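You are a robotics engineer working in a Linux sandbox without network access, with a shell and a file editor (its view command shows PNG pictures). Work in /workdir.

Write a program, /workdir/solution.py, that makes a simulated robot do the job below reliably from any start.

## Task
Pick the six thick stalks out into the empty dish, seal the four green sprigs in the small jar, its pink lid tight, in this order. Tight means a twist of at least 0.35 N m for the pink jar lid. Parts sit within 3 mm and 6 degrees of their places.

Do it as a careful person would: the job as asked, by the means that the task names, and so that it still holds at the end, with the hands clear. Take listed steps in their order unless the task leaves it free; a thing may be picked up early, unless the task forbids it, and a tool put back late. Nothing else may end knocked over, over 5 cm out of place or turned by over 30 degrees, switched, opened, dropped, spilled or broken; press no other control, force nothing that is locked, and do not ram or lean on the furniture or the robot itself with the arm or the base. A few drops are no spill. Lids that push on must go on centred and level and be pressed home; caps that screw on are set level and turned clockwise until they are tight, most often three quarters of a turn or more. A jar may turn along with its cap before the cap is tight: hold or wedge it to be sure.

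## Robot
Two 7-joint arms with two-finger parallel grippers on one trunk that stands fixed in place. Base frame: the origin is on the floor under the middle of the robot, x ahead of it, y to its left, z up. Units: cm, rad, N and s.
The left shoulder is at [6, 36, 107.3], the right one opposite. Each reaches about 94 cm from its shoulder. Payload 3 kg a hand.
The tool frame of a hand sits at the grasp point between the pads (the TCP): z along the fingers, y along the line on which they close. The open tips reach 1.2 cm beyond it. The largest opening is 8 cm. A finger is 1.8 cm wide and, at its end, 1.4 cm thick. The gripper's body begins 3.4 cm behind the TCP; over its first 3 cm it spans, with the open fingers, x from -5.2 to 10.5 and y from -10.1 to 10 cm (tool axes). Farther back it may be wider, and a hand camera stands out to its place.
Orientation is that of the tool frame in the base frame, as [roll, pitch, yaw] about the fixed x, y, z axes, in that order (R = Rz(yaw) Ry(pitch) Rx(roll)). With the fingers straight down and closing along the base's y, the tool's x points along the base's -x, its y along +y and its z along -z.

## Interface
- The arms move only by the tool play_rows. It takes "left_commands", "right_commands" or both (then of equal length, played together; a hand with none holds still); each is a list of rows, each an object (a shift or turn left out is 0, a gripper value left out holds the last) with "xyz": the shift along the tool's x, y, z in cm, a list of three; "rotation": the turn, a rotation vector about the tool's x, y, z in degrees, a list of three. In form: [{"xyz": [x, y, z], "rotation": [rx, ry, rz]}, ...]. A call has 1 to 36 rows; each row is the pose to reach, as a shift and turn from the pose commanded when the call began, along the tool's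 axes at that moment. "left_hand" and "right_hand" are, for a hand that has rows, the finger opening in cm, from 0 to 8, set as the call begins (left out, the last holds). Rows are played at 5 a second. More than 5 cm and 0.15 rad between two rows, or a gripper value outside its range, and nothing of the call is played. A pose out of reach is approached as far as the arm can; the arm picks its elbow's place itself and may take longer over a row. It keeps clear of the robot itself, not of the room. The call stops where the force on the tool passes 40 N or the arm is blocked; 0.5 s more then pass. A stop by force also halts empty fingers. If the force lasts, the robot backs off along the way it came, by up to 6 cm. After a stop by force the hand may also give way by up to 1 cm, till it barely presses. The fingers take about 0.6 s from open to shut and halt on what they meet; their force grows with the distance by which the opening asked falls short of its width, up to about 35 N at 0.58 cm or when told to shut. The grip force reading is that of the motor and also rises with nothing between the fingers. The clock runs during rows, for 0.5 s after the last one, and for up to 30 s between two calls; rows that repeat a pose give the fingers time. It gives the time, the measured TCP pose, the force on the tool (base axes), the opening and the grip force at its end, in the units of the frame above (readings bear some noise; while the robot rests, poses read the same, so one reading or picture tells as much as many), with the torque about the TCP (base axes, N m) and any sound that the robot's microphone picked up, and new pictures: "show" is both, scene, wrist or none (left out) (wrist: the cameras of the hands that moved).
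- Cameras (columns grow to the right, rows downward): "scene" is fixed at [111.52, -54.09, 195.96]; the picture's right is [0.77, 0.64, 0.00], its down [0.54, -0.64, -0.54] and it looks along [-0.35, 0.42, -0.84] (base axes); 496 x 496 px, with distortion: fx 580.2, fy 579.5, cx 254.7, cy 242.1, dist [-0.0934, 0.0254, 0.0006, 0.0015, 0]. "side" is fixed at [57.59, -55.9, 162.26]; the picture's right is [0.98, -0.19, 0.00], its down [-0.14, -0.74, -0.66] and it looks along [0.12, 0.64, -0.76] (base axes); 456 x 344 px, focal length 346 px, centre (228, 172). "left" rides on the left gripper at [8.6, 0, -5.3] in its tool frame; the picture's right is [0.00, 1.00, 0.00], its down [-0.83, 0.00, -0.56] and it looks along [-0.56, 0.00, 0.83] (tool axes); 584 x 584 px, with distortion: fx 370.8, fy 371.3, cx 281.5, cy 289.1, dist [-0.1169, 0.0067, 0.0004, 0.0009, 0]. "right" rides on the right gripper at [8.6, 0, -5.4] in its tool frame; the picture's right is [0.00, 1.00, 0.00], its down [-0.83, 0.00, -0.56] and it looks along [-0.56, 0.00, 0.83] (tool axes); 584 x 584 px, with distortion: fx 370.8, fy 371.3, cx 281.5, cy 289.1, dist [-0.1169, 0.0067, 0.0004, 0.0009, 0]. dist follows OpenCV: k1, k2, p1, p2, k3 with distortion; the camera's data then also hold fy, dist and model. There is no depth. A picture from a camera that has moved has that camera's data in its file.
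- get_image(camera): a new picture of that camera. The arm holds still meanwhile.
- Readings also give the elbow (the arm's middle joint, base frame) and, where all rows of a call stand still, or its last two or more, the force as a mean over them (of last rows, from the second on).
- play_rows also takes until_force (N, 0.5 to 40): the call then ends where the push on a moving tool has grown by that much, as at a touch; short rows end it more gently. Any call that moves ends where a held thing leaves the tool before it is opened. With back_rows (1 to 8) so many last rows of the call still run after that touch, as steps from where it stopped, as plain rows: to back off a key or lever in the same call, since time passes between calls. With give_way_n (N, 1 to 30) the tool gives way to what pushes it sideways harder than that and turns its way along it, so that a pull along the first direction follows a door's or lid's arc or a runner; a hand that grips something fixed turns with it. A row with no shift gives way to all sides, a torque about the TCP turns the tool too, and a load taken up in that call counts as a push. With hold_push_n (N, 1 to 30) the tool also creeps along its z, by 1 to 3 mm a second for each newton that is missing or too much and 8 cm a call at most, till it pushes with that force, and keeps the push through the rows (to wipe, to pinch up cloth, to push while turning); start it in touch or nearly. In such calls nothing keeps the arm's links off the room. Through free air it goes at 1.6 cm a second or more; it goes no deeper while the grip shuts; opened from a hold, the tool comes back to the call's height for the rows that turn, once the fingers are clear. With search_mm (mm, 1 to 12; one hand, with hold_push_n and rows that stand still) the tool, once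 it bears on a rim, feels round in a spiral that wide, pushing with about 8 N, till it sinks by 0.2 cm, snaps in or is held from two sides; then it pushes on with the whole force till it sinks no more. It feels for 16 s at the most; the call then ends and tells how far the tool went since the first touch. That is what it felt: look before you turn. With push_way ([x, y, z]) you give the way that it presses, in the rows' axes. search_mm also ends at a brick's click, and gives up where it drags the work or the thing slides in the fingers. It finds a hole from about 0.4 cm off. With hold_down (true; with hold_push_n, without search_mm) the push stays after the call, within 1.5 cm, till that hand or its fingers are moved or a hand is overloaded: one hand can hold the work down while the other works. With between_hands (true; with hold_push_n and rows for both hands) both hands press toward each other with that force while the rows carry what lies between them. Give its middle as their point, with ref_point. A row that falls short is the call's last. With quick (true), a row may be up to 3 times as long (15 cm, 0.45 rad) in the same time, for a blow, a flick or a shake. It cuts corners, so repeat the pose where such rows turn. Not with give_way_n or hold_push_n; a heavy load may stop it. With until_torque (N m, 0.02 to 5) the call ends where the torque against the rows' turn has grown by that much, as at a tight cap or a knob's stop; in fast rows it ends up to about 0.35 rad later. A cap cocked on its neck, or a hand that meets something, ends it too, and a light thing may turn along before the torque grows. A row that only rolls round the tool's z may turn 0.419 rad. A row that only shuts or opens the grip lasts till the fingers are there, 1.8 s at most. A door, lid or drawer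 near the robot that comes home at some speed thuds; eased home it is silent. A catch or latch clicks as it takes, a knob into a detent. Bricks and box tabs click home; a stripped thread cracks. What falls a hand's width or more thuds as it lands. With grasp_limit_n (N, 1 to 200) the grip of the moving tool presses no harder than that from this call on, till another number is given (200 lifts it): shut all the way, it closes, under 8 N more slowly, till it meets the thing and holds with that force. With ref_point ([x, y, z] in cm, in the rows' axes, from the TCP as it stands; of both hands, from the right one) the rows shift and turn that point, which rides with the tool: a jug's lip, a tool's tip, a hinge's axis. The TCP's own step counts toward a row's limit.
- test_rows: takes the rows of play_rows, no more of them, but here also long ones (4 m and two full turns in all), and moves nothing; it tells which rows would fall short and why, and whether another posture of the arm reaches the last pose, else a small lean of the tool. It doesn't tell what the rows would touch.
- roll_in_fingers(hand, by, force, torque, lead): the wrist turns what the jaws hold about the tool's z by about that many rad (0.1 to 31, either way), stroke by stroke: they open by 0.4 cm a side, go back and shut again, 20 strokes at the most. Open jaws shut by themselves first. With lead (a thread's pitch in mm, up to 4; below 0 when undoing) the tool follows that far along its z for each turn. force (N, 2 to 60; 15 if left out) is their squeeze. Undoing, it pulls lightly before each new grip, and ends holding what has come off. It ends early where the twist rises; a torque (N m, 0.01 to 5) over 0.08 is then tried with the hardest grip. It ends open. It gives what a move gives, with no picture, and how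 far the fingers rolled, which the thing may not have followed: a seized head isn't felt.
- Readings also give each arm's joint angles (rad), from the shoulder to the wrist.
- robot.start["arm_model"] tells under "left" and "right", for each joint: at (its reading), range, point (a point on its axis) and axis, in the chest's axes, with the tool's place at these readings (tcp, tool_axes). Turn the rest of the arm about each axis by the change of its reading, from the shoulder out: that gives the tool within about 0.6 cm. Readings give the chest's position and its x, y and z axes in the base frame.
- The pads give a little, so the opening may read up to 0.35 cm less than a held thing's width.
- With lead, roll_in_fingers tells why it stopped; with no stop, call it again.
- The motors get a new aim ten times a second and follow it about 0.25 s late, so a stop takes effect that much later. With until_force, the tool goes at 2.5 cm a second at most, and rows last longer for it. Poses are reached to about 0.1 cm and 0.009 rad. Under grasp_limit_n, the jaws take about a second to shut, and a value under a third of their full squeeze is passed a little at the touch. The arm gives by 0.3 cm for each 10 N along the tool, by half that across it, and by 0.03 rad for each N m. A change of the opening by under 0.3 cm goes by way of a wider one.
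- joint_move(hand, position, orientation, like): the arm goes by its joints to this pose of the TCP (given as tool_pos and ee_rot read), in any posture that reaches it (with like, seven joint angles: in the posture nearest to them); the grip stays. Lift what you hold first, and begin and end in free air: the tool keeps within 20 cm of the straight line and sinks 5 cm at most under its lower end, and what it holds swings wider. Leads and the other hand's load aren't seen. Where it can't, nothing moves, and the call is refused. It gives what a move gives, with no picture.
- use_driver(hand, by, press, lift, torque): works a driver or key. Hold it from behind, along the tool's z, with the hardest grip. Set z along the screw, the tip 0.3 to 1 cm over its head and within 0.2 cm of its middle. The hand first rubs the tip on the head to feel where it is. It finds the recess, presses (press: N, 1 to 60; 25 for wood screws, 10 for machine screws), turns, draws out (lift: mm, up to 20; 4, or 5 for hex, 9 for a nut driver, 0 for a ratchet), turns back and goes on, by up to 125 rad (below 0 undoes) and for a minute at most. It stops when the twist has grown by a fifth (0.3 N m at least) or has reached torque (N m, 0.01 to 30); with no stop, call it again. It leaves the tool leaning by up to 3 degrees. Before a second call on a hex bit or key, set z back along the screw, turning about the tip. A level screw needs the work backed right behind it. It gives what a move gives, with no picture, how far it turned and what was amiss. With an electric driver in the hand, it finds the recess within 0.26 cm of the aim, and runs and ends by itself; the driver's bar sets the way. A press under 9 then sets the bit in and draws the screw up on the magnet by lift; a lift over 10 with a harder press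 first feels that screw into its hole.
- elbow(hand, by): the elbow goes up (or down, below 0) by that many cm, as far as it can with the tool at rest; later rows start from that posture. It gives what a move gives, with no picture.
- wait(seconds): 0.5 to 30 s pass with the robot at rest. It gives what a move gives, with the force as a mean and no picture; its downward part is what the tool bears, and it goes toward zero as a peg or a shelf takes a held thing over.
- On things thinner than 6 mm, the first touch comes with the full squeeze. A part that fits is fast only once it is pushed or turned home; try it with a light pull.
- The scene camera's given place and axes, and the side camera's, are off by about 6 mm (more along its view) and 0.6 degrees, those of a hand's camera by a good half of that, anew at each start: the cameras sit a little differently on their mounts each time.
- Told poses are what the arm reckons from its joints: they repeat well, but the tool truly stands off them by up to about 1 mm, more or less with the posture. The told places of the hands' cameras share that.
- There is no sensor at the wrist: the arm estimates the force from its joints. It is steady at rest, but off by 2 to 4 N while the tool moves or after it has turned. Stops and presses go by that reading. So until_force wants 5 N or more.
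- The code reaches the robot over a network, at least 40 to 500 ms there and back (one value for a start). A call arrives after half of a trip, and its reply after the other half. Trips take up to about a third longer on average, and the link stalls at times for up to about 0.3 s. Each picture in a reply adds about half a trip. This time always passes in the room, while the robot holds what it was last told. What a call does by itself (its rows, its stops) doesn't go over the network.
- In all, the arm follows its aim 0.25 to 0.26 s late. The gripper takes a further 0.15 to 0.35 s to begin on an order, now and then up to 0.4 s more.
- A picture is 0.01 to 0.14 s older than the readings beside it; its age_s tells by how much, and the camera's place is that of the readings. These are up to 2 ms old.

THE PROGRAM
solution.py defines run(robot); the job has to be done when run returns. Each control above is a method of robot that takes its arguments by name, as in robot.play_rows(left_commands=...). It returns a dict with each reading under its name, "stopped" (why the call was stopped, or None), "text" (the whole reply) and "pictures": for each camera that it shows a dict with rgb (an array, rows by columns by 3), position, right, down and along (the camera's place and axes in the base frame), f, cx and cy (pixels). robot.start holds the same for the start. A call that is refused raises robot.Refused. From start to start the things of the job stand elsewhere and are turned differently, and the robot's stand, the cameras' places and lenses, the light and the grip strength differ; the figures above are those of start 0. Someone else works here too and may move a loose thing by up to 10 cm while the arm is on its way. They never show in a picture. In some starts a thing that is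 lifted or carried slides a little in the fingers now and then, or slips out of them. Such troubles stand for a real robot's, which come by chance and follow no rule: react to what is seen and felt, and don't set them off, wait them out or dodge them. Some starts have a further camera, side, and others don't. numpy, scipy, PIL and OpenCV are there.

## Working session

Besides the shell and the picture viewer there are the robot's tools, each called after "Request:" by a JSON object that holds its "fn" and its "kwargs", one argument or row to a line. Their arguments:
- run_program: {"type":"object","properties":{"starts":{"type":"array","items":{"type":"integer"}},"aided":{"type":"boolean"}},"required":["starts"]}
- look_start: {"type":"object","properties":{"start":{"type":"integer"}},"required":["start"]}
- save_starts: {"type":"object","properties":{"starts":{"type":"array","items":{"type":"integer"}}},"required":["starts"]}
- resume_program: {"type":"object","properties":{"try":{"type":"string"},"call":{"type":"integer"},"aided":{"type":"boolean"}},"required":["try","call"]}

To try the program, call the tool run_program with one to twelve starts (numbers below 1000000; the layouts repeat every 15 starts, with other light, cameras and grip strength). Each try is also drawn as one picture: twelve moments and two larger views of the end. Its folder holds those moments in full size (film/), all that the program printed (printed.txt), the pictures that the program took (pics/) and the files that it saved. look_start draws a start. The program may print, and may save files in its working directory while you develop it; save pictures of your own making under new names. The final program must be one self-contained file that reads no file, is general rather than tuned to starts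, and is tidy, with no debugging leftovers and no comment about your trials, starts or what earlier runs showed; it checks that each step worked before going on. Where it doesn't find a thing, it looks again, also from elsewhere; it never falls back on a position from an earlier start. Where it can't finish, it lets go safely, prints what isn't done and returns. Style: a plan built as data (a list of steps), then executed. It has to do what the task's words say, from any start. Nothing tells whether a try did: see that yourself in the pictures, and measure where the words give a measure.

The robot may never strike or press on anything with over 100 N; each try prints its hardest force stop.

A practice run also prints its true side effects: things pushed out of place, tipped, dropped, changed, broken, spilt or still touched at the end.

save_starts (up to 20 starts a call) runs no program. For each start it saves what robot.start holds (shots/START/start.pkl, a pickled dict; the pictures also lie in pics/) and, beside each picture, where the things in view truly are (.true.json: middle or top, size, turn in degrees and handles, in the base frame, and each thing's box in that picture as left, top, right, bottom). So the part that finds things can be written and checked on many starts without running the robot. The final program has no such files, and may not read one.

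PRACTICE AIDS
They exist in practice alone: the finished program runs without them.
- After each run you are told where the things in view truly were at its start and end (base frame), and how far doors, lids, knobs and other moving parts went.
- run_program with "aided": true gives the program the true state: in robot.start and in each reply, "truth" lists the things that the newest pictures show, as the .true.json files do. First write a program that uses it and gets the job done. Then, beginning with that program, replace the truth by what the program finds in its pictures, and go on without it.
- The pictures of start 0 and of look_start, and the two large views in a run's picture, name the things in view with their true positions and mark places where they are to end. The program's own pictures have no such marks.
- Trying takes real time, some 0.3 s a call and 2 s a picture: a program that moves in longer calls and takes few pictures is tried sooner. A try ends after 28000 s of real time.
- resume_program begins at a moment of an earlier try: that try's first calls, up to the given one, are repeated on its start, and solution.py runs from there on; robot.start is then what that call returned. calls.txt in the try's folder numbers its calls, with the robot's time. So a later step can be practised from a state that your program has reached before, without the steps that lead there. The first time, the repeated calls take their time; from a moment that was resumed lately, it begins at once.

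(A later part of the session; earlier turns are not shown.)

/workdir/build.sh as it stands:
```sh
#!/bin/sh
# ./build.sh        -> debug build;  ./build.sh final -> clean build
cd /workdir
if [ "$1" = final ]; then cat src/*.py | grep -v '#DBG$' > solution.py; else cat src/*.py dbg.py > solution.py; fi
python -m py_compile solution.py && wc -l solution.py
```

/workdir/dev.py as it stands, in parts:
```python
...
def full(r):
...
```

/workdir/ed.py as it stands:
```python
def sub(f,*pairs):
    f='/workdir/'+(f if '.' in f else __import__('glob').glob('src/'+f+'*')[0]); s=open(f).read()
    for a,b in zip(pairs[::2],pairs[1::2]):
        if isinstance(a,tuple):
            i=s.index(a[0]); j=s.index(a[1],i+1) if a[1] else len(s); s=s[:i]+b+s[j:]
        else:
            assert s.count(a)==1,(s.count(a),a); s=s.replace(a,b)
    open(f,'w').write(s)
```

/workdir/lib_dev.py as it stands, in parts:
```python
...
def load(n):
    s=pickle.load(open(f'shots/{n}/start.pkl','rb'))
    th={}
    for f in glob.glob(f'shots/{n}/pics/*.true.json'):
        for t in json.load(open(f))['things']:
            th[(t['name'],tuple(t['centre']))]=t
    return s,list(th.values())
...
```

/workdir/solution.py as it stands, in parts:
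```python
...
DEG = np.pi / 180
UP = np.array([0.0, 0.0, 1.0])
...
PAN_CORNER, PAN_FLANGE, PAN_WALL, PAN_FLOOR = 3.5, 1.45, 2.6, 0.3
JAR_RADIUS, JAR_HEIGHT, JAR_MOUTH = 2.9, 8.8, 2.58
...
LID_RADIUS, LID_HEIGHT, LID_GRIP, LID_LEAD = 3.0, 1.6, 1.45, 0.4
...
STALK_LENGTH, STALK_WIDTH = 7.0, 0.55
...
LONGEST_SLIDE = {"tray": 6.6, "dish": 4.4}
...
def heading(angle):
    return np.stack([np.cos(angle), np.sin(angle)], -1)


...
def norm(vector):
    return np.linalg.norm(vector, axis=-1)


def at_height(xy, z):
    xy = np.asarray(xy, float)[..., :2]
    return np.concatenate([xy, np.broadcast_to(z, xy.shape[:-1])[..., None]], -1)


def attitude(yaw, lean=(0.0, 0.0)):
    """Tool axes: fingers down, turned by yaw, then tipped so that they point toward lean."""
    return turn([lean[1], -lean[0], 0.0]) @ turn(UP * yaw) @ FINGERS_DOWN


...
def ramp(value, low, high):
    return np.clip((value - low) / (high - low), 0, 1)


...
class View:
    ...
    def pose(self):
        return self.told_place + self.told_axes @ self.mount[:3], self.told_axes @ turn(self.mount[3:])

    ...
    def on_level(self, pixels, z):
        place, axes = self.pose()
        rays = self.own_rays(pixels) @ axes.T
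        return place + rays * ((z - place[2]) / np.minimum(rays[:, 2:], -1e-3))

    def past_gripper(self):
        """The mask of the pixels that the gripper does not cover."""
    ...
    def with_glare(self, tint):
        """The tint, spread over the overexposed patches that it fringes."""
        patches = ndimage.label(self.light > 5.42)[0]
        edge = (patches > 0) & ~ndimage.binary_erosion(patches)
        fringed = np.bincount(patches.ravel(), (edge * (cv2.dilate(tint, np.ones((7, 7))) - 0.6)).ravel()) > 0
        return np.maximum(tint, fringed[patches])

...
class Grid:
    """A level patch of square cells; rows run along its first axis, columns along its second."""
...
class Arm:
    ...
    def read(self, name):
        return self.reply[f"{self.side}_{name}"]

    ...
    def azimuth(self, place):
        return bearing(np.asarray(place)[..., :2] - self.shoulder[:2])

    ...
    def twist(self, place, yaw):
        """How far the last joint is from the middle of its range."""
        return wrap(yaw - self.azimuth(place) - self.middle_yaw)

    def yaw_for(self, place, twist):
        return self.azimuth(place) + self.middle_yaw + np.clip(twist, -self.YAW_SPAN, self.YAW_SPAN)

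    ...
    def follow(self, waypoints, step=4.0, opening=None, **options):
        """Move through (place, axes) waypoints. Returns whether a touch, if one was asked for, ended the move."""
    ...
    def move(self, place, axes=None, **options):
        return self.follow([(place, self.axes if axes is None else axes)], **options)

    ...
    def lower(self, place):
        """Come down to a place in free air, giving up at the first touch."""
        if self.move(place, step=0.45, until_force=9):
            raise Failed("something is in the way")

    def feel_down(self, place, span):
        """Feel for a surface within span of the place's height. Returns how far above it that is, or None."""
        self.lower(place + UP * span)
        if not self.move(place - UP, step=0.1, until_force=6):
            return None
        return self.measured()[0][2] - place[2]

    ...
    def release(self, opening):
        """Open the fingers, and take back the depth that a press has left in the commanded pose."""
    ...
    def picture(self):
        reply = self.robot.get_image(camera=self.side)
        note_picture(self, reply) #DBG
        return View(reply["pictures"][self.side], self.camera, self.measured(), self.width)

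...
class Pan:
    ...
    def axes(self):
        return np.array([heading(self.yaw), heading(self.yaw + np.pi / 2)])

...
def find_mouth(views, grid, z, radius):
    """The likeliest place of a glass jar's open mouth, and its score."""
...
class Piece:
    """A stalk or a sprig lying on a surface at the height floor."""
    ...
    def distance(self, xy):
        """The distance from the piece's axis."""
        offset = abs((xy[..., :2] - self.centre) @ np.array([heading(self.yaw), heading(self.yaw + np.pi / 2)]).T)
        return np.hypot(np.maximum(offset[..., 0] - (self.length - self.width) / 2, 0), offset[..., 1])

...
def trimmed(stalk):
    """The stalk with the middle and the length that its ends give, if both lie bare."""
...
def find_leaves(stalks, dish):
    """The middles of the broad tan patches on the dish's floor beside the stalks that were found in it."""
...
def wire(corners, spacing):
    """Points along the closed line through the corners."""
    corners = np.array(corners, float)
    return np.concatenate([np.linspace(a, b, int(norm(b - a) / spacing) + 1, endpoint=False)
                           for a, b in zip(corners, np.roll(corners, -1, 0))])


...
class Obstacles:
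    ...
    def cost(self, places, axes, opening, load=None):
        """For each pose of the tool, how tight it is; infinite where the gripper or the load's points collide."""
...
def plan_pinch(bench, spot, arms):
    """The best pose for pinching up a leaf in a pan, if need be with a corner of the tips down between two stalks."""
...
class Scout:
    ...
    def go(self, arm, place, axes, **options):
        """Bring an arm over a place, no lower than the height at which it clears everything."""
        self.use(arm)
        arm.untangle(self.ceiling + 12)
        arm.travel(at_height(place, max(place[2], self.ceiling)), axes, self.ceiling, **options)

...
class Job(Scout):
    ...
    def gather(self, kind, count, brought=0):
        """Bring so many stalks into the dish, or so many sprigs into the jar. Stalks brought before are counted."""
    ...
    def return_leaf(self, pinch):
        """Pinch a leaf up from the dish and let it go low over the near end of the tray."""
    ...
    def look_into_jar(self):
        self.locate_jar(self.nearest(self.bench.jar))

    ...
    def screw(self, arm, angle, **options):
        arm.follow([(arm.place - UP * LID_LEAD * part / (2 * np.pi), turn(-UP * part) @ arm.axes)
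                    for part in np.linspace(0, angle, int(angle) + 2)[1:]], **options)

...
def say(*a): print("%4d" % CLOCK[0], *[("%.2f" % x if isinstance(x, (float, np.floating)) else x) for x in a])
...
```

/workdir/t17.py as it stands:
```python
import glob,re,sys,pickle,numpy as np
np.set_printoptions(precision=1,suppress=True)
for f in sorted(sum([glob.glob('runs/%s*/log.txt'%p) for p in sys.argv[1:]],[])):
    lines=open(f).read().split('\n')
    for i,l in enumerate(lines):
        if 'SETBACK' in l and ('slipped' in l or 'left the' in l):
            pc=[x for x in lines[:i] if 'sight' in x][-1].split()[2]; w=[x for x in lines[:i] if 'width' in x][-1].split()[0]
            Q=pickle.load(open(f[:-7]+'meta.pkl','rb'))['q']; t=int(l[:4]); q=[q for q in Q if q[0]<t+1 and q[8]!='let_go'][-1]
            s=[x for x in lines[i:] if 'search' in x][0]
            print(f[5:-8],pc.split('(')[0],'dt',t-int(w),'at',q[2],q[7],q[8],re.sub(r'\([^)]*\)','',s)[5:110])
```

View /workdir/v/a.png

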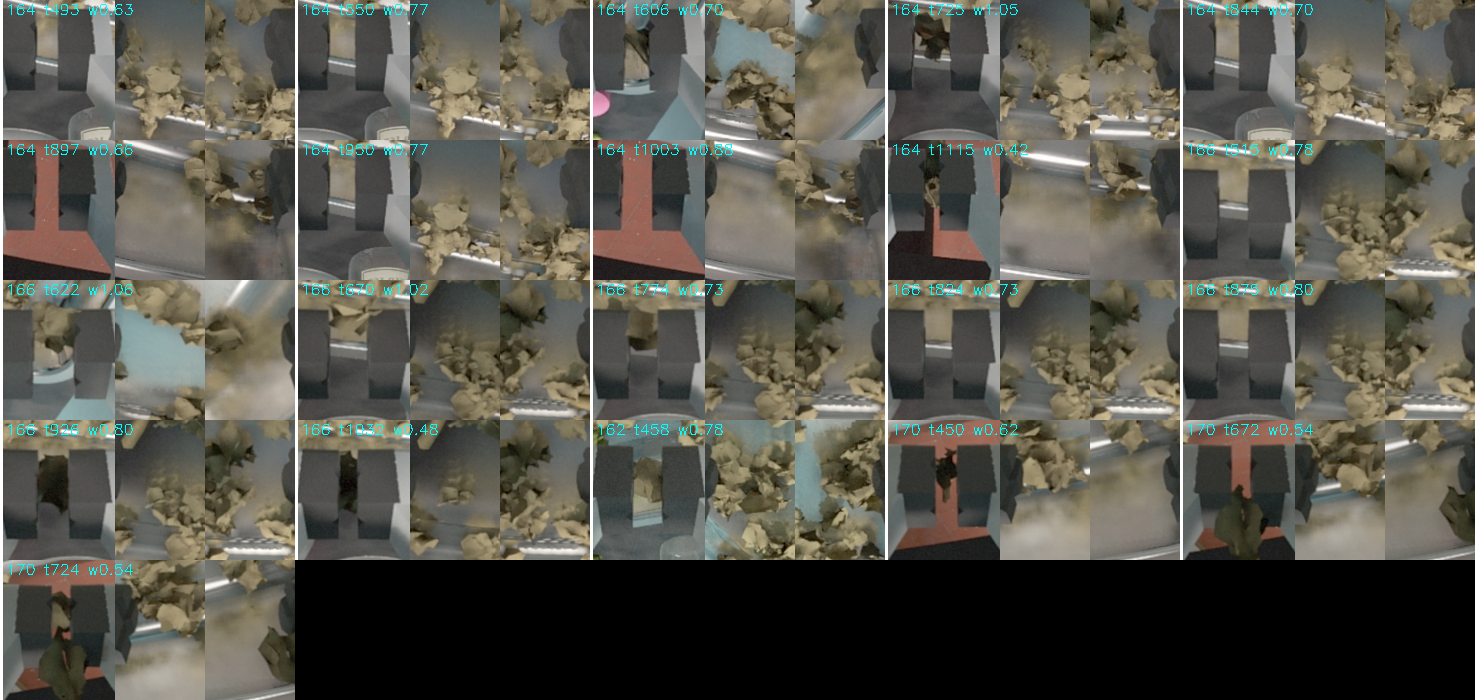

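```bash
cd /workdir && python - <<'E'
from ed import sub
sub('a',"LEAF_GRIP = 0.7\n","",
'LONGEST_SLIDE = {"tray": 6.6, "dish": 4.4}\n','LONGEST_SLIDE, FARTHEST_SLID = 6.6, {"tray": 6.6, "dish": 4.4}\n')
sub('h',("    def return_leaf(self, pinch):","    def look_into_jar(self):"),'''    def return_leaf(self, pinch, gap):
        """Pinch a leaf up from the dish, closing the fingers to gap, and let it go low over the tray."""
        tray, arm = self.bench.tray, pinch.arm
        self.go(arm, pinch.place, pinch.axes, opening=pinch.opening)
        level = arm.feel_down(pinch.place, 1.2) or 0.0
        arm.move(pinch.place + UP * (level + 0.06))
        arm.follow([(arm.place, arm.axes)] * 6, opening=gap, grasp_limit_n=10)
        say("pinch", pinch.place, np.round(pinch.axes[2, :2] / DEG), pinch.cost, "level", level, "width", arm.width) #DBG
        arm.move(arm.place + UP * 5, step=1)
        place = at_height(tray.centre - 5 * heading(arm.azimuth(tray.centre)), tray.top)
        self.go(arm, place, attitude(arm.yaw_for(place, arm.twist(arm.place, arm.yaw))))
        arm.lower(place)
        arm.release(8)

    def clear_dish(self, count):
        """Take leaves that came along with the stalks back to the tray, counting the stalks again after each."""
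        bench = self.bench
        for gap in (1.0, 0.45) * 2:
            pinches = [plan_pinch(replace(bench, pieces=self.laid), spot, self.arms)
                       for spot in find_leaves(self.laid, bench.dish)]
            pinch = min(pinches, key=lambda pose: pose.cost, default=None)
            say("leaves in dish", [p.cost for p in pinches]) #DBG
            if not pinch or pinch.cost == np.inf:
                break
            with suppress(Failed):
                self.return_leaf(pinch, gap)
            self.gather("stalk", count, count)
        if find_leaves(self.laid, bench.dish):
            print("A stray leaf is left among the stalks in the dish.")

''',
"shift = -min(self.slid[name] @ way, 6.6) * way","shift = -min(self.slid[name] @ way, LONGEST_SLIDE) * way",
"min(LONGEST_SLIDE[name] - self.slid[name] @ way, 6.6)","min(FARTHEST_SLID[name] - self.slid[name] @ way, LONGEST_SLIDE)",
"min((goal - self.slid[name]) @ way, 6.6) * way","min((goal - self.slid[name]) @ way, LONGEST_SLIDE) * way")
sub('g',"shift * (norm(shift) < 7)","shift * (norm(shift) < LONGEST_SLIDE + 0.4)")
sub('b','''            return self.with_glare(ramp(np.minimum(red, 1.5 * blue) * (1 + 4 * ramp(self.light, 5.0, 5.45)), 0.12, 0.26))
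''','''            washed_out = 1 + 4 * ramp(self.light, 5.0, 5.45)
            return self.with_glare(ramp(np.minimum(red, 1.5 * blue) * washed_out, 0.12, 0.26))
''')
sub('e','''        return self.kind == other.kind and aligned and max(self.distance(other.centre), abs(self.floor - other.floor)) < 1
''','''        near = max(self.distance(other.centre), abs(self.floor - other.floor)) < 1
        return self.kind == other.kind and aligned and near
''',
'''"""Straight tan rods, which leaves may partly cover, the likeliest first; given a rim, those on that pan's flange."""''',
'''"""Straight tan rods, which leaves may partly cover, the likeliest first; given a rim, those on its flange."""''',
'''        stalks.append(trimmed(Piece("stalk", centre, yaw, floor, float(best[cell]), STALK_LENGTH, (grid, maps[..., 0]))))
''','''        stalk = Piece("stalk", centre, yaw, floor, float(best[cell]), STALK_LENGTH, (grid, maps[..., 0]))
        stalks.append(trimmed(stalk))
''')
sub('f','''        for centre, radius, height in ((self.jar, JAR_RADIUS + 0.3, JAR_HEIGHT + 0.3), (self.lid, LID_RADIUS, LID_HEIGHT)):
''','''        for centre, radius, height in ((self.jar, JAR_RADIUS + 0.3, JAR_HEIGHT + 0.3),
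                                       (self.lid, LID_RADIUS, LID_HEIGHT)):
''',
'''    profile = [(0.92, 0, 1.2), (0.92, 1.4, 1.2), (0.95, 1.4, -0.3), (1.1, 2.45, -2.5), (1.1, 2.65, -3.4), (1.1, 0, -3.4)]
    fingers = [wire([(face * x, side * (opening / 2 + y), z) for x, y, z in profile], 0.6)
''','''    """Points along the edges of the fingers and of the gripper's body, in tool axes."""
    fingers = [wire([(face * x, side * (opening / 2 + y), z) for x, y, z in FINGER_PROFILE], 0.6)
''',
'''    for along, aside in itertools.product((-1.7, 0, 1.7) if piece.kind == "stalk" else (0,), (0, -0.4, 0.4, -0.75, 0.75)):
''','''    alongs = (-1.7, 0, 1.7) if piece.kind == "stalk" else (0,)
    for along, aside in itertools.product(alongs, (0, -0.4, 0.4, -0.75, 0.75)):
''',
'''        tight = [obstacles.cost(places + t * stroke, axes, opening, piece.spine + at_height(t * shift, 0) if t else None)
                 for t in np.linspace(0, 1, 4)]
''','''        tight = [obstacles.cost(places + t * stroke, axes, opening,
                                piece.spine + at_height(t * shift, 0) if t else None) for t in np.linspace(0, 1, 4)]
''',
'''    places = at_height(spots[:, None] - load[:, 3, :2], pan.table + PAN_FLOOR + 0.6 + grasp.lift - lowest).reshape(-1, 3)
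''','''    heights = pan.table + PAN_FLOOR + 0.6 + grasp.lift - lowest
    places = at_height(spots[:, None] - load[:, 3, :2], heights).reshape(-1, 3)
''')
sub('a',"# Outlines of the gripper's body","""# The outline of one face of a finger, in the same terms.
FINGER_PROFILE = [(0.92, 0, 1.2), (0.92, 1.4, 1.2), (0.95, 1.4, -0.3),
                  (1.1, 2.45, -2.5), (1.1, 2.65, -3.4), (1.1, 0, -3.4)]
# Outlines of the gripper's body""")
sub('g','''        gain = sum(piece.score > 0.4 for piece in found) - sum(piece.score > 0.4 for piece in filter(near, bench.pieces))
''','''        known = filter(near, bench.pieces)
        gain = sum(piece.score > 0.4 for piece in found) - sum(piece.score > 0.4 for piece in known)
''')
E
./build.sh final; awk 'length>120{print FILENAME": "FNR": "length}' solution.py
cat > lint.py <<'E'
import ast,re,builtins,symtable
s=open('solution.py').read(); t=ast.parse(s)
names=[n.name for n in ast.walk(t) if isinstance(n,(ast.FunctionDef,ast.ClassDef))]+[x.id for n in t.body if isinstance(n,ast.Assign) for x in ast.walk(n.targets[0]) if isinstance(x,ast.Name)]+[a.asname or a.name for n in t.body if isinstance(n,(ast.Import,ast.ImportFrom)) for a in n.names]
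print('unused',[n for n in names if len(re.findall(r'\b%s\b'%n,s))<2])
def walk(tb):
    for y in tb.get_symbols():
        if y.is_global() and y.get_name() not in names and not hasattr(builtins,y.get_name()): print('undefined',tb.get_name(),y.get_name())
    for c in tb.get_children(): walk(c)
walk(symtable.symtable(s,'s','exec'))
for f in ast.walk(t):
    if isinstance(f,ast.FunctionDef):
        st={n.id for n in ast.walk(f) if isinstance(n,ast.Name) and isinstance(n.ctx,ast.Store)}|{a.arg for a in f.args.args}; ld={n.id for n in ast.walk(f) if isinstance(n,ast.Name) and isinstance(n.ctx,ast.Load)}
        if st-ld-{'_','self'}: print('unused local',f.name,st-ld-{'_','self'})
print('dbg',re.findall(r'.*(?:dbg|DBG|say\(|truth|note_).*',s))
E
python lint.py; python t17.py 037 | cut -c1-200 | tail; grep -h "twist" runs/037_start16[1-4]/log.txt | awk '{print $3,$4}' | tr '\n' ';' | cut -c1-900
```

```text
1909 solution.py
unused ['on_level', 'least_squares']
undefined top left
undefined top beyond
undefined top spin
undefined top self
unused local lower_lid {'score'}
dbg []
037_start161 st0.85@66.4,4.6 dt 20 at [ 64.7 -28.6  90.7] travel go search [ 64.63 -28.58] 0 
037_start163 st0.99@54.1,7.1 dt 12 at [ 64.5 -22.3  87.9] move lower search [ 64.51 -22.3 ] 0 
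037_start163 st0.82@71.2,-2.9 dt 16 at [ 69.8 -11.7  95.4] travel go search [ 69.83 -11.71] 1 st0.98@68.4,-12.5 st0.06@73.1,-0.2
037_start167 st0.99@70.2,36.8 dt 15 at [74.  23.4 82.8] move lower search [73.97 23.46] 0 
037_start168 st0.98@55.1,43.9 dt 2 at [55.  43.9 82.3] move pick search [54.93 43.95] 1 st1.00@54.8,44.0
6.00 0.15;9.00 0.17;12.00 0.20;15.00 0.32;18.00 0.16;21.00 0.18;24.00 0.13;30.00 0.11;36.00 0.23;39.00 0.19;42.00 0.22;45.00 0.23;48.00 0.23;51.00 0.33;54.00 0.32;57.00 0.13;63.00 0.00;69.00 0.07;75.00 0.07;81.00 0.37;84.00 0.55;87.00 0.55;90.00 0.49;93.00 0.63;6.00 0.09;12.00 0.03;18.00 0.07;24.00 0.02;30.00 0.20;33.00 0.13;39.00 0.12;45.00 0.01;51.00 0.27;54.00 0.12;60.00 0.09;66.00 0.05;72.00 0.01;78.00 0.20;81.00 0.15;84.00 0.24;87.00 0.37;90.00 0.32;93.00 0.60;6.00 0.16;9.00 0.02;15.00 0.19;18.00 0.01;24.00 0.01;30.00 0.06;36.00 0.07;42.00 0.12;48.00 0.21;51.00 0.44;54.00 0.32;57.00 0.24;60.00 0.27;63.00 0.13;69.00 0.35;72.00 0.35;75.00 0.34;78.00 0.37;81.00 0.44;84.00 0.64;6.00 0.10;12.00 0.10;18.00 0.10;24.00 0.05;30.00 0.04;36.00 0.01;42.00 0.02;48.00 0.10;54.00 0.11;60.00 0.01;66.00 0.04;72.00 0.03;78.00 0.19;81.00 0.28;84.00 0.47;87.00 0.55;90.00 0.49;93.00 0.44;96.00 0.52;99.0
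```

```bash
cd /workdir && grep -h "twist\|helper" runs/037_start163/log.txt | cut -c1-120 | tail -14; cat > t37.py <<'E'
import glob,re,sys,numpy as np,cv2
ims=[]
for f in sorted(sum([glob.glob('runs/%s*/log.txt'%p) for p in sys.argv[1:]],[])):
    R=[(float(m[1]),float(m[2]),eval(m[4])[2]) for m in re.finditer(r'twist (\S+) (\S+) (\[.*?\]) (\[.*?\])',open(f).read())]
    if not R: continue
    R=np.array(R); im=np.full((190,280,3),255,np.uint8)
    P=lambda a,t:(int(10+a*2.1),int(165-t*150))
    for t in (0,.35,.6): cv2.line(im,P(0,t),P(125,t),(190,190,190))
    cv2.line(im,P(75,0),P(75,1),(190,190,190))
    cv2.polylines(im,[np.int32([P(a,t) for a,t,_ in R])],False,(200,0,0))
    b=np.median(R[:6,2]); cv2.polylines(im,[np.int32([P(a,t-b) for a,_,t in R])],False,(0,0,200))
    cv2.putText(im,f[5:-8],(3,14),0,.45,(0,0,0)); ims.append(im)
ims+=[ims[0]*0]*(-len(ims)%6)
cv2.imwrite('v/a.png',np.vstack([np.hstack(ims[i:i+6]) for i in range(0,len(ims),6)]))
E
python t37.py 035 037
```

```text
1692 twist 36.00 0.07 [0.3, 0.6, 1.6] [-0.19, -0.02, 0.02]
1693 twist 42.00 0.12 [-0.2, 1.2, 0.9] [-0.25, -0.02, 0.02]
1694 twist 48.00 0.21 [0.4, 1.3, 0.1] [-0.14, 0.02, -0.16]
1695 twist 51.00 0.44 [-1.4, 1.5, -0.1] [-0.09, -0.11, -0.02]
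1696 twist 54.00 0.32 [-0.6, 0.7, -1.2] [-0.06, -0.26, 0.03]
1698 twist 57.00 0.24 [-0.4, 2.6, 0.3] [-0.17, 0.0, 0.05]
1699 twist 60.00 0.27 [-1.2, 2.6, 1.0] [-0.21, 0.15, -0.06]
1700 twist 63.00 0.13 [0.1, 3.5, -0.1] [-0.18, 0.1, 0.04]
1701 twist 69.00 0.35 [-0.3, 1.9, -0.2] [-0.23, -0.06, 0.22]
1702 twist 72.00 0.35 [-1.1, 1.3, 0.3] [-0.17, -0.21, 0.15]
1703 twist 75.00 0.34 [-1.6, 1.3, -1.4] [-0.06, -0.15, 0.34]
1704 twist 78.00 0.37 [-3.0, 2.4, -1.3] [0.03, -0.24, 0.25]
1705 twist 81.00 0.44 [-2.9, 1.1, -1.1] [0.09, 0.13, 0.39]
1707 twist 84.00 0.64 [-3.0, 1.1, -0.3] [-0.07, -0.17, 0.45]
```

View /workdir/v/a.png

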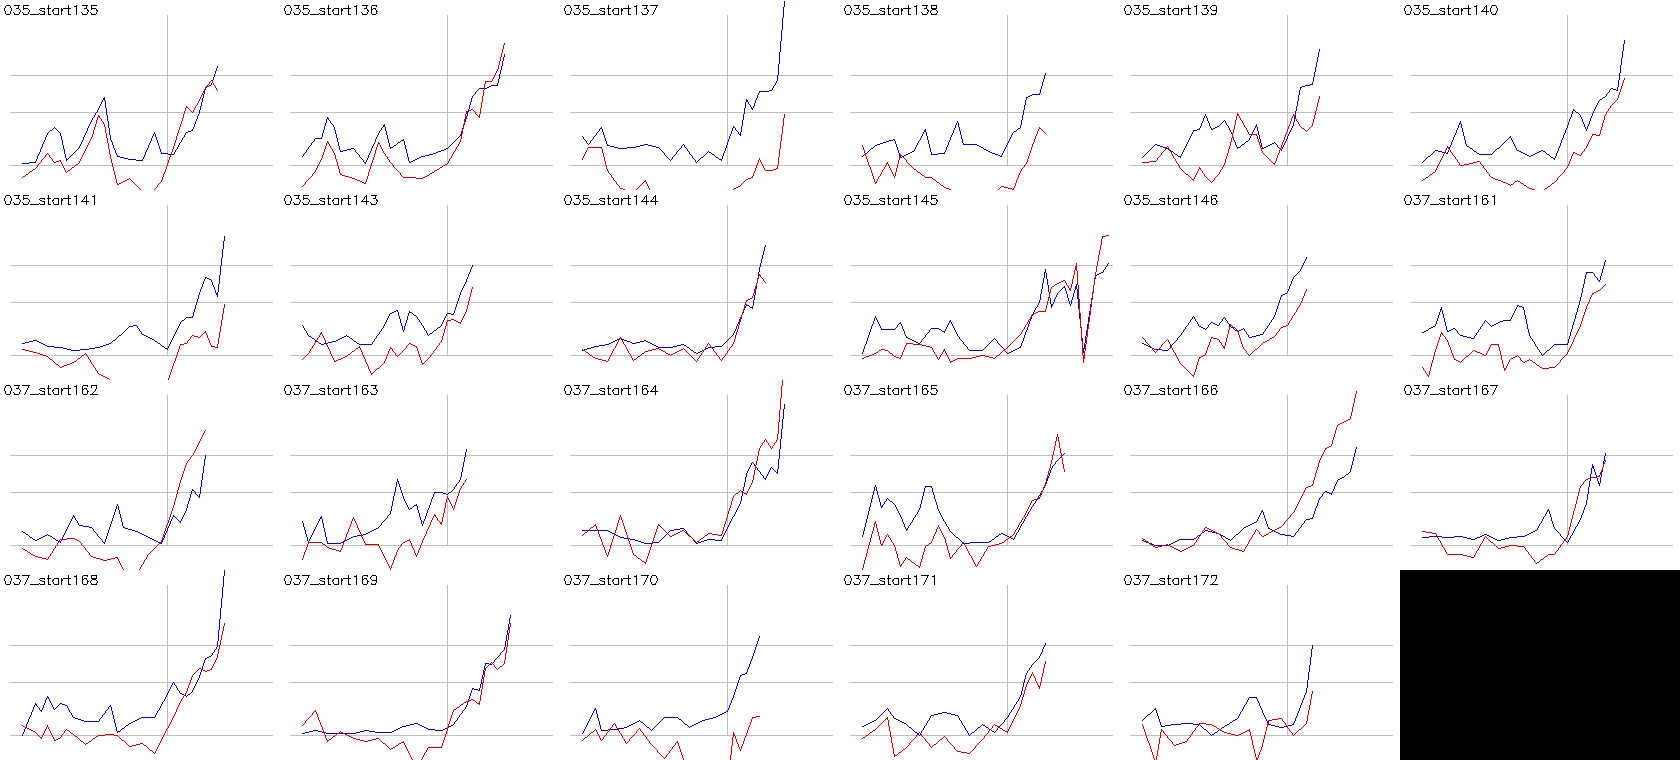

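```bash
cd /workdir && python - <<'E'
from ed import sub
sub('a',"import least_squares, minimize","import minimize")
sub('b',("    def on_level(","    def past_gripper("),"")
sub('h','''        found, score = find_mouth([arm.picture()], Grid(place, 5, 0.04), bench.table + JAR_HEIGHT, JAR_MOUTH)
        say("jar under lid", found - bench.jar, score) #DBG
''','''        found = find_mouth([arm.picture()], Grid(place, 5, 0.04), bench.table + JAR_HEIGHT, JAR_MOUTH)[0]
        say("jar under lid", found - bench.jar) #DBG
''',
"    def tighten(self, twist):",'''    def turn_home(self, arm, helper, twist):
        """Turn the lid in small steps. Returns whether the helper came to feel the twist steadily, or a hard stop."""
        rest, turned, felt = helper.read("moment")[2], 0.0, [0.0] * 8
        while turned < 220 * DEG:
            angle = (5 if max(felt[-2:]) < 0.2 else 2) * DEG
            self.screw(arm, angle)
            felt, turned = felt[1:] + [abs(arm.reply[f"{helper.side}_moment"][2] - rest)], turned + angle
            say("twist", turned / DEG, felt[-1], arm.reply[f"{helper.side}_ft_force"], arm.read("moment")) #DBG
            if np.median(felt) > twist or felt[-1] > 1.5 * twist:
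                return True
        return False

    def tighten(self, twist):''',
"        height, felt = arm.place[2], 0.0\n","        height = arm.place[2]\n",
('''            rest, turned = helper.read("moment")[2], 0.0\n''',"        finally:\n            helper.release(8)"),"            tight = self.turn_home(arm, helper, twist)\n",
"        if felt < twist:\n","        if not tight:\n",
'{"twist": 0.6}','{"twist": 0.55}')
E
./build.sh final; python lint.py | grep -v "undefined top"; awk 'length>120{print FILENAME": "FNR": "length}' solution.py; ./build.sh; rm -rf src_039; cp -r src src_039
```

```text
1911 solution.py
unused []
dbg []
2001 solution.py
```

Request:
{"fn": "run_program", "kwargs": {
  "starts": [173,174,175,176,177,178,179,180,181,182,183,184],
  "aided": false
}}

```text
start 173: the program ran to its end; ended at 1510 s after 565 calls; force stops 0; side effects: none; picture: runs/039_start173/film.png
truly, at the start (base frame, cm): empty steel dish middle [65.3, -24.3, 77.5], turned -90.0 degrees; thick stalk middle [80.3, -5.4, 76.3], turned -102.0 degrees; thick stalk middle [65.7, 4.2, 76.6], turned -34.0 degrees; thick stalk middle [74.9, 1.8, 76.6], turned 96.0 degrees; thick stalk middle [61.9, -2.4, 76.6], turned -81.0 degrees; thick stalk middle [61.6, 12.1, 76.6], turned 42.0 degrees; thick stalk middle [67.8, -2.8, 76.6], turned 108.0 degrees; sample jar middle [62.8, 44.2, 80.4], turned -142.0 degrees; green sprig middle [77.2, 27.0, 76.9], turned 143.0 degrees; green sprig middle [71.1, 41.6, 76.9], turned 30.0 degrees; green sprig middle [67.2, 26.5, 76.9], turned -118.0 degrees; green sprig middle [57.0, 25.4, 76.9], turned -54.0 degrees; pink jar lid middle [65.2, 34.8, 76.8], turned -78.0 degrees; picking tray middle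 [66.9, 5.5, 78.2], turned 1.0 degrees; batch card middle [88.5, -25.0, 76.1], turned -87.0 degrees; teapot middle [81.0, -58.0, 95.7], turned -80.0 degrees
truly, at the end (base frame, cm): empty steel dish middle [65.3, -24.3, 77.5], turned -90.0 degrees; thick stalk middle [69.6, -24.1, 76.6], turned -88.0 degrees; thick stalk middle [61.3, -24.2, 76.6], turned -90.0 degrees; thick stalk middle [67.3, -24.2, 76.6], turned 90.0 degrees; thick stalk middle [65.3, -24.2, 76.6], turned -89.0 degrees; thick stalk middle [58.4, -24.3, 76.6], turned 90.0 degrees; thick stalk middle [63.0, -24.6, 76.6], turned 91.0 degrees; sample jar middle [63.0, 43.8, 80.4], turned -159.0 degrees; green sprig middle [63.5, 43.0, 77.3], turned 137.0 degrees; green sprig middle [61.7, 44.0, 78.6], turned 29.0 degrees; green sprig middle [63.7, 42.7, 79.2], turned -150.0 degrees; green sprig middle [63.0, 45.3, 77.4], turned -2.0 degrees; pink jar lid middle [63.0, 43.8, 84.3], turned -86.0 degrees; teapot lid middle [81.1, -58.3, 101.4], turned -80.0 degrees; teapot middle [81.0, -58.0, 95.7], turned -80.0 degrees; teacup middle [76.0, -78.0, 94.1], turned -110.0 degrees
 109 SETBACK no stalk lies there
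Done. | real 3867s cpu 183s pics 155

start 174: the program ran to its end; ended at 1456 s after 530 calls; force stops 0; side effects: none; picture: runs/039_start174/film.png
truly, at the start (base frame, cm): empty steel dish middle [69.7, -23.9, 77.5], turned -89.0 degrees; thick stalk middle [82.4, -4.8, 76.3], turned 64.0 degrees; thick stalk middle [62.2, 2.1, 76.6], turned 169.0 degrees; thick stalk middle [73.7, -0.9, 76.6], turned 84.0 degrees; thick stalk middle [53.9, -5.3, 76.3], turned -90.0 degrees; thick stalk middle [71.9, 14.3, 76.6], turned -52.0 degrees; thick stalk middle [63.5, -12.7, 76.3], turned 179.0 degrees; sample jar middle [66.3, 28.9, 80.4], turned 1.0 degrees; green sprig middle [56.7, 25.5, 76.9], turned -178.0 degrees; green sprig middle [76.7, 34.6, 76.9], turned 49.0 degrees; green sprig middle [53.6, 9.0, 76.9], turned 83.0 degrees; green sprig middle [82.1, 7.0, 76.9], turned -55.0 degrees; pink jar lid middle [58.5, 34.7, 76.8], turned -109.0 degrees; picking tray middle [67.5, 6.0, 78.2], turned 0.0 degrees; small screw lid middle [86.0, 26.0, 76.7], turned -90.0 degrees; open packing jar middle [92.5, 18.5, 81.2], turned -75.0 degrees
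truly, at the end (base frame, cm): empty steel dish middle [69.7, -25.1, 77.5], turned -89.0 degrees; thick stalk middle [72.5, -25.1, 76.6], turned 92.0 degrees; thick stalk middle [74.3, -24.9, 76.6], turned -89.0 degrees; thick stalk middle [69.9, -25.1, 76.6], turned 91.0 degrees; thick stalk middle [65.5, -25.2, 76.6], turned -89.0 degrees; thick stalk middle [63.3, -24.5, 76.6], turned -92.0 degrees; thick stalk middle [67.7, -25.3, 76.6], turned -89.0 degrees; sample jar middle [66.9, 28.7, 80.4], turned -12.0 degrees; green sprig middle [68.0, 27.8, 77.3], turned 54.0 degrees; green sprig middle [66.0, 28.2, 77.4], turned 64.0 degrees; green sprig middle [67.5, 29.9, 78.6], turned -45.0 degrees; pink jar lid middle [66.9, 28.7, 84.3], turned -120.0 degrees; teapot lid middle [81.1, -58.3, 101.4], turned -80.0 degrees; teapot middle [81.0, -58.0, 95.7], turned -80.0 degrees; teacup middle [76.0, -78.0, 94.1], turned -110.0 degrees; kettle switch middle [100.3, -60.7, 94.8], turned to 0.0 degrees (shut 0.0, open 14.0)
truly, parts that move: kettle switch turns from 0 (shut) to 14 (open) degrees: 0 at the start, 0 to 0 on the way, 0 at the end
 667 SETBACK the fingers did not close on a stalk alone
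Done. | real 3786s cpu 183s pics 141

start 175: the simulator could not run this start; take another

start 176: the program ran to its end; ended at 1528 s after 508 calls; force stops 0; side effects: none; picture: runs/039_start176/film.png
truly, at the start (base frame, cm): empty steel dish middle [66.6, -26.6, 77.5], turned 85.0 degrees; thick stalk middle [82.8, 5.5, 76.3], turned 82.0 degrees; thick stalk middle [66.3, 4.8, 76.6], turned -35.0 degrees; thick stalk middle [73.1, -2.2, 76.6], turned -76.0 degrees; thick stalk middle [67.5, -13.1, 76.3], turned -180.0 degrees; thick stalk middle [74.8, 10.8, 76.6], turned 103.0 degrees; thick stalk middle [66.4, 14.9, 76.6], turned 53.0 degrees; sample jar middle [77.1, 30.1, 80.4], turned 103.0 degrees; green sprig middle [75.2, 37.4, 76.9], turned 110.0 degrees; green sprig middle [53.7, 3.6, 76.9], turned -179.0 degrees; green sprig middle [77.9, -12.7, 76.9], turned -29.0 degrees; green sprig middle [61.2, -0.5, 77.2], turned 159.0 degrees; pink jar lid middle [62.2, 33.3, 76.8], turned -97.0 degrees; picking tray middle [67.5, 6.0, 78.2], turned 0.0 degrees; small screw lid middle [86.0, 26.0, 76.7], turned -90.0 degrees; open packing jar middle [92.5, 18.5, 81.2], turned -75.0 degrees
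truly, at the end (base frame, cm): empty steel dish middle [66.6, -26.6, 77.5], turned 85.0 degrees; thick stalk middle [59.5, -26.2, 76.6], turned 77.0 degrees; thick stalk middle [64.5, -26.5, 76.6], turned -95.0 degrees; thick stalk middle [68.7, -27.0, 76.6], turned -95.0 degrees; thick stalk middle [62.2, -26.3, 76.6], turned -94.0 degrees; thick stalk middle [60.1, -26.7, 76.6], turned 77.0 degrees; thick stalk middle [66.8, -26.7, 76.6], turned 85.0 degrees; sample jar middle [77.8, 30.1, 80.4], turned 90.0 degrees; green sprig middle [76.4, 30.3, 77.3], turned -96.0 degrees; green sprig middle [78.9, 31.1, 77.7], turned -41.0 degrees; green sprig middle [78.4, 28.8, 77.3], turned 26.0 degrees; green sprig middle [77.5, 30.4, 78.9], turned 93.0 degrees; pink jar lid middle [77.8, 30.1, 84.3], turned -105.0 degrees; teapot lid middle [81.1, -58.3, 101.4], turned -80.0 degrees; teapot middle [81.0, -58.0, 95.7], turned -80.0 degrees; teacup middle [76.0, -78.0, 94.1], turned -110.0 degrees
 354 SETBACK no stalk lies there
Done. | real 3951s cpu 193s pics 144

start 177: the program ran to its end; ended at 1436 s after 527 calls; force stops 0; side effects: none; picture: runs/039_start177/film.png
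truly, at the start (base frame, cm): empty steel dish middle [70.1, -24.2, 77.5], turned 117.0 degrees; thick stalk middle [69.2, 27.3, 76.3], turned -37.0 degrees; thick stalk middle [53.6, 23.5, 76.3], turned -109.0 degrees; thick stalk middle [71.0, -3.0, 76.6], turned 40.0 degrees; thick stalk middle [63.0, 0.5, 76.6], turned 104.0 degrees; thick stalk middle [54.8, -5.1, 76.3], turned 103.0 degrees; thick stalk middle [54.0, 5.1, 76.3], turned -107.0 degrees; sample jar middle [72.2, 35.8, 80.4], turned 33.0 degrees; green sprig middle [83.2, 34.4, 76.9], turned -53.0 degrees; green sprig middle [82.2, 16.4, 76.9], turned -108.0 degrees; green sprig middle [73.7, 3.0, 77.2], turned 114.0 degrees; green sprig middle [72.3, 15.0, 77.2], turned -162.0 degrees; pink jar lid middle [60.7, 31.3, 76.8], turned -114.0 degrees; picking tray middle [67.5, 6.0, 78.2], turned 0.0 degrees
truly, at the end (base frame, cm): empty steel dish middle [70.2, -24.1, 77.5], turned 117.0 degrees; thick stalk middle [70.1, -23.4, 76.6], turned 139.0 degrees; thick stalk middle [63.9, -26.2, 76.6], turned -61.0 degrees; thick stalk middle [76.1, -21.0, 76.6], turned 117.0 degrees; thick stalk middle [68.5, -26.5, 76.6], turned 117.0 degrees; thick stalk middle [74.3, -22.2, 76.6], turned 117.0 degrees; thick stalk middle [66.3, -26.0, 76.6], turned -63.0 degrees; sample jar middle [73.2, 35.2, 80.4], turned 15.0 degrees; green sprig middle [73.5, 34.5, 79.3], turned -90.0 degrees; green sprig middle [73.3, 36.7, 77.8], turned 0.0 degrees; green sprig middle [74.1, 34.8, 77.4], turned -175.0 degrees; pink jar lid middle [73.2, 35.2, 84.3], turned -126.0 degrees; teapot lid middle [81.0, -58.3, 101.4], turned -80.0 degrees; teapot middle [81.0, -58.0, 95.7], turned -80.0 degrees; teacup middle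 [76.0, -78.0, 94.1], turned -110.0 degrees; kettle switch middle [100.3, -60.8, 94.8], turned to 0.0 degrees (shut 0.0, open 14.0)
truly, parts that move: kettle switch turns from 0 (shut) to 14 (open) degrees: 0 at the start, 0 to 0 on the way, 0 at the end
 853 SETBACK the load slipped out of the fingers
Done. | real 3791s cpu 154s pics 142

start 178: the simulator could not run this start; take another

start 179: the program ran to its end; ended at 1274 s after 478 calls; force stops 0; side effects: none; picture: runs/039_start179/film.png
truly, at the start (base frame, cm): empty steel dish middle [65.6, -22.0, 77.5], turned -91.0 degrees; thick stalk middle [78.3, 27.8, 76.3], turned -77.0 degrees; thick stalk middle [66.3, 4.8, 76.6], turned -35.0 degrees; thick stalk middle [81.9, 16.4, 76.3], turned -95.0 degrees; thick stalk middle [80.5, -1.9, 76.3], turned 94.0 degrees; thick stalk middle [82.1, 6.9, 76.3], turned -117.0 degrees; thick stalk middle [66.1, 38.3, 76.3], turned 41.0 degrees; sample jar middle [73.0, 29.5, 80.4], turned -90.0 degrees; green sprig middle [76.8, 42.0, 76.9], turned -67.0 degrees; green sprig middle [85.4, 34.2, 76.9], turned -162.0 degrees; green sprig middle [54.7, -8.4, 76.9], turned -88.0 degrees; green sprig middle [59.1, 39.7, 76.9], turned -146.0 degrees; pink jar lid middle [62.0, 30.0, 76.8], turned -90.0 degrees; picking tray middle [67.5, 6.0, 78.2], turned 0.0 degrees; small screw lid middle [86.0, 26.0, 76.7], turned -90.0 degrees
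truly, at the end (base frame, cm): empty steel dish middle [65.6, -22.0, 77.5], turned -91.0 degrees; thick stalk middle [65.2, -20.8, 76.6], turned -92.0 degrees; thick stalk middle [67.9, -21.8, 76.6], turned -91.0 degrees; thick stalk middle [70.4, -23.7, 76.6], turned 83.0 degrees; thick stalk middle [71.5, -21.8, 76.6], turned 87.0 degrees; thick stalk middle [60.0, -22.0, 76.6], turned -94.0 degrees; thick stalk middle [62.9, -21.9, 76.6], turned -91.0 degrees; sample jar middle [72.5, 36.1, 80.4], turned -92.0 degrees; green sprig middle [73.9, 35.7, 77.4], turned -116.0 degrees; green sprig middle [73.2, 37.5, 79.5], turned 145.0 degrees; green sprig middle [71.5, 35.0, 78.1], turned -44.0 degrees; green sprig middle [71.8, 37.5, 77.3], turned -157.0 degrees; pink jar lid middle [72.5, 36.1, 84.3], turned -108.0 degrees; teapot lid middle [81.1, -58.3, 101.4], turned -80.0 degrees; teapot middle [81.0, -58.0, 95.7], turned -80.0 degrees; teacup middle [76.0, -78.0, 94.1], turned -110.0 degrees
truly, parts that move: scale tare button slides from 0 (shut) to 2 (open) mm: -0 at the start, -0 to -0 on the way, -0 at the end
Done. | real 3262s cpu 154s pics 131

start 180: the program ran to its end; ended at 2303 s after 792 calls; force stops 0; side effects: none; picture: runs/039_start180/film.png
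truly, at the start (base frame, cm): empty steel dish middle [75.3, -23.3, 77.5], turned -89.0 degrees; thick stalk middle [74.1, 11.9, 76.6], turned 74.0 degrees; thick stalk middle [78.0, -12.1, 76.3], turned 4.0 degrees; thick stalk middle [76.3, 1.7, 76.6], turned -40.0 degrees; thick stalk middle [67.3, -1.8, 76.6], turned -82.0 degrees; thick stalk middle [59.1, 4.4, 76.3], turned 91.0 degrees; thick stalk middle [67.5, 13.2, 76.6], turned -54.0 degrees; sample jar middle [78.9, 33.7, 80.4], turned 0.0 degrees; green sprig middle [74.6, 26.0, 76.9], turned 98.0 degrees; green sprig middle [69.2, 40.3, 76.9], turned 121.0 degrees; green sprig middle [84.8, -9.1, 76.9], turned 97.0 degrees; green sprig middle [60.6, -12.0, 76.9], turned -14.0 degrees; pink jar lid middle [64.7, 29.5, 76.8], turned -74.0 degrees; picking tray middle [72.5, 6.0, 78.2], turned 0.0 degrees; teapot middle [86.0, -58.0, 95.7], turned -80.0 degrees; teapot lid middle [86.0, -58.3, 101.4], turned -80.0 degrees
truly, at the end (base frame, cm): empty steel dish middle [75.6, -23.2, 77.5], turned -90.0 degrees; thick stalk middle [75.7, -22.9, 76.6], turned 90.0 degrees; thick stalk middle [71.2, -23.2, 76.6], turned 90.0 degrees; thick stalk middle [75.6, -23.2, 77.1], turned -91.0 degrees; thick stalk middle [77.6, -23.5, 76.6], turned 89.0 degrees; thick stalk middle [70.4, -23.3, 76.6], turned 89.0 degrees; thick stalk middle [72.7, -23.3, 76.6], turned -92.0 degrees; sample jar middle [78.9, 33.7, 80.4], turned 0.0 degrees; green sprig middle [74.6, 26.0, 76.9], turned 98.0 degrees; green sprig middle [69.2, 40.3, 76.9], turned 121.0 degrees; green sprig middle [84.8, -9.1, 76.9], turned 97.0 degrees; green sprig middle [60.6, -12.0, 76.9], turned -14.0 degrees; pink jar lid middle [64.7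, 29.5, 76.8], turned -74.0 degrees; picking tray middle [72.2, 6.6, 78.2], turned -4.0 degrees; teapot lid middle [86.0, -58.3, 101.4], turned -80.0 degrees; teapot middle [86.0, -58.0, 95.7], turned -80.0 degrees
truly, parts that move: scale tare button slides from 0 (shut) to 2 (open) mm: -0 at the start, -0 to -0 on the way, -0 at the end
 326 SETBACK no stalk lies there
 589 SETBACK the load slipped out of the fingers
1259 SETBACK no stalk lies there
1285 SETBACK no stalk lies there
1518 SETBACK no stalk lies there
1554 SETBACK no stalk lies there
1589 SETBACK no stalk lies there
1739 SETBACK no stalk lies there
Not done: pick the six stalks into the dish; take stray leaves back to the tray; look into the empty jar; put the four sprigs into the jar; slide the tray and the dish back; set the lid on the jar; run the lid down its thread; tighten the lid; check the closed jar; take the hands away. | real 5329s cpu 391s pics 284

start 181: the simulator could not run this start; take another

start 182: the program ran to its end; ended at 1867 s after 593 calls; force stops 0; side effects: none; picture: runs/039_start182/film.png
truly, at the start (base frame, cm): empty steel dish middle [72.4, 21.7, 77.5], turned -42.0 degrees; thick stalk middle [59.8, 41.0, 76.6], turned -65.0 degrees; thick stalk middle [51.0, 26.1, 76.3], turned 139.0 degrees; thick stalk middle [70.1, 36.7, 76.3], turned -128.0 degrees; thick stalk middle [42.8, 44.1, 76.6], turned -46.0 degrees; thick stalk middle [41.0, 71.2, 76.3], turned 145.0 degrees; thick stalk middle [33.3, 44.0, 76.3], turned 136.0 degrees; sample jar middle [39.8, 63.8, 80.4], turned -50.0 degrees; green sprig middle [32.9, 71.1, 76.9], turned -38.0 degrees; green sprig middle [39.5, 51.3, 77.2], turned -167.0 degrees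; green sprig middle [43.2, 33.7, 76.9], turned 24.0 degrees; green sprig middle [52.7, 55.5, 77.2], turned 131.0 degrees; pink jar lid middle [31.0, 57.1, 76.8], turned -50.0 degrees; picking tray middle [51.5, 46.2, 78.2], turned 45.0 degrees; small screw lid middle [49.5, 72.1, 76.7], turned -45.0 degrees; open packing jar middle [59.4, 71.4, 81.2], turned -30.0 degrees
truly, at the end (base frame, cm): empty steel dish middle [72.4, 21.7, 77.5], turned -42.0 degrees; thick stalk middle [72.4, 21.8, 76.6], turned -41.0 degrees; thick stalk middle [69.6, 18.4, 76.6], turned 139.0 degrees; thick stalk middle [75.2, 25.1, 76.6], turned -41.0 degrees; thick stalk middle [77.8, 28.1, 76.6], turned -42.0 degrees; thick stalk middle [73.5, 23.0, 76.6], turned 138.0 degrees; thick stalk middle [71.2, 20.2, 76.6], turned 138.0 degrees; sample jar middle [40.3, 64.2, 80.4], turned -55.0 degrees; green sprig middle [40.1, 64.5, 78.9], turned -9.0 degrees; green sprig middle [40.2, 65.6, 77.3], turned 0.0 degrees; green sprig middle [41.6, 63.5, 77.3], turned 62.0 degrees; green sprig middle [39.2, 63.2, 77.7], turned 127.0 degrees; pink jar lid middle [40.3, 64.2, 84.3], turned -55.0 degrees; ikat cloth middle [56.1, 121.2, 109.9], its own corners [[14.1, 163.8, 77.0], [100.3, 76.9, 76.8], [101.5, 76.2, 142.2], [5.8, 171.8, 142.2]], 3% lying open; scale tare button middle [48.4, 95.9, 77.7], slid to -0.0 (shut 0.0, open 0.2); stalk tray middle [35.4, 115.3, 78.2], turned -45.0 degrees
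truly, parts that move: syrup pump slides from 0 (shut) to 13 (open) mm: -0 at the start, -0 to -0 on the way, -0 at the end; scale tare button slides from 0 (shut) to 2 (open) mm: -0 at the start, -0 to -0 on the way, -0 at the end
 556 SETBACK no stalk lies there
 609 SETBACK no stalk lies there
 729 SETBACK the load slipped out of the fingers
Done. | real 4770s cpu 193s pics 165

start 183: the program did not end by itself; ended at 91 s after 54 calls; force stops 0; side effects: none; picture: runs/039_start183/film.png
truly, at the start (base frame, cm): empty steel dish middle [62.0, -18.4, 77.5], turned 2.0 degrees; thick stalk middle [74.6, 11.6, 76.6], turned 108.0 degrees; thick stalk middle [73.2, 20.4, 76.6], turned 113.0 degrees; thick stalk middle [64.5, 0.4, 76.6], turned 167.0 degrees; thick stalk middle [54.5, 5.3, 76.3], turned -87.0 degrees; thick stalk middle [55.0, 43.9, 76.3], turned 37.0 degrees; thick stalk middle [63.5, 11.1, 76.6], turned -127.0 degrees; sample jar middle [76.4, 37.4, 80.4], turned -4.0 degrees; green sprig middle [82.9, 21.3, 76.9], turned -131.0 degrees; green sprig middle [61.3, 47.4, 76.9], turned 130.0 degrees; green sprig middle [69.3, 31.0, 76.9], turned -68.0 degrees; green sprig middle [53.6, 15.2, 76.9], turned -110.0 degrees; pink jar lid middle [62.7, 34.7, 76.8], turned -89.0 degrees; picking tray middle [67.5, 11.0, 78.2], turned 0.0 degrees; batch card middle [88.5, -20.0, 76.1], turned -87.0 degrees; tongs middle [96.6, -3.4, 77.5], turned 2.0 degrees
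truly, at the end (base frame, cm): empty steel dish middle [62.0, -18.4, 77.5], turned 2.0 degrees; thick stalk middle [74.6, 11.6, 76.6], turned 108.0 degrees; thick stalk middle [73.2, 20.4, 76.6], turned 113.0 degrees; thick stalk middle [64.5, 0.4, 76.6], turned 167.0 degrees; thick stalk middle [54.5, 5.3, 76.3], turned -87.0 degrees; thick stalk middle [55.0, 43.9, 76.3], turned 37.0 degrees; thick stalk middle [63.5, 11.1, 76.6], turned -127.0 degrees; sample jar middle [76.4, 37.4, 80.4], turned -4.0 degrees; green sprig middle [82.9, 21.3, 76.9], turned -131.0 degrees; green sprig middle [61.3, 47.4, 76.9], turned 130.0 degrees; green sprig middle [69.3, 31.0, 76.9], turned -68.0 degrees; green sprig middle [53.6, 15.2, 76.9], turned -110.0 degrees; pink jar lid middle [62.7, 34.7, 76.8], turned -89.0 degrees; batch card middle [88.5, -20.0, 76.1], turned -87.0 degrees; teapot middle [81.0, -53.0, 95.7], turned -80.0 degrees; teapot lid middle [81.0, -53.3, 101.4], turned -80.0 degrees

start 184: the simulator could not run this start; take another
```

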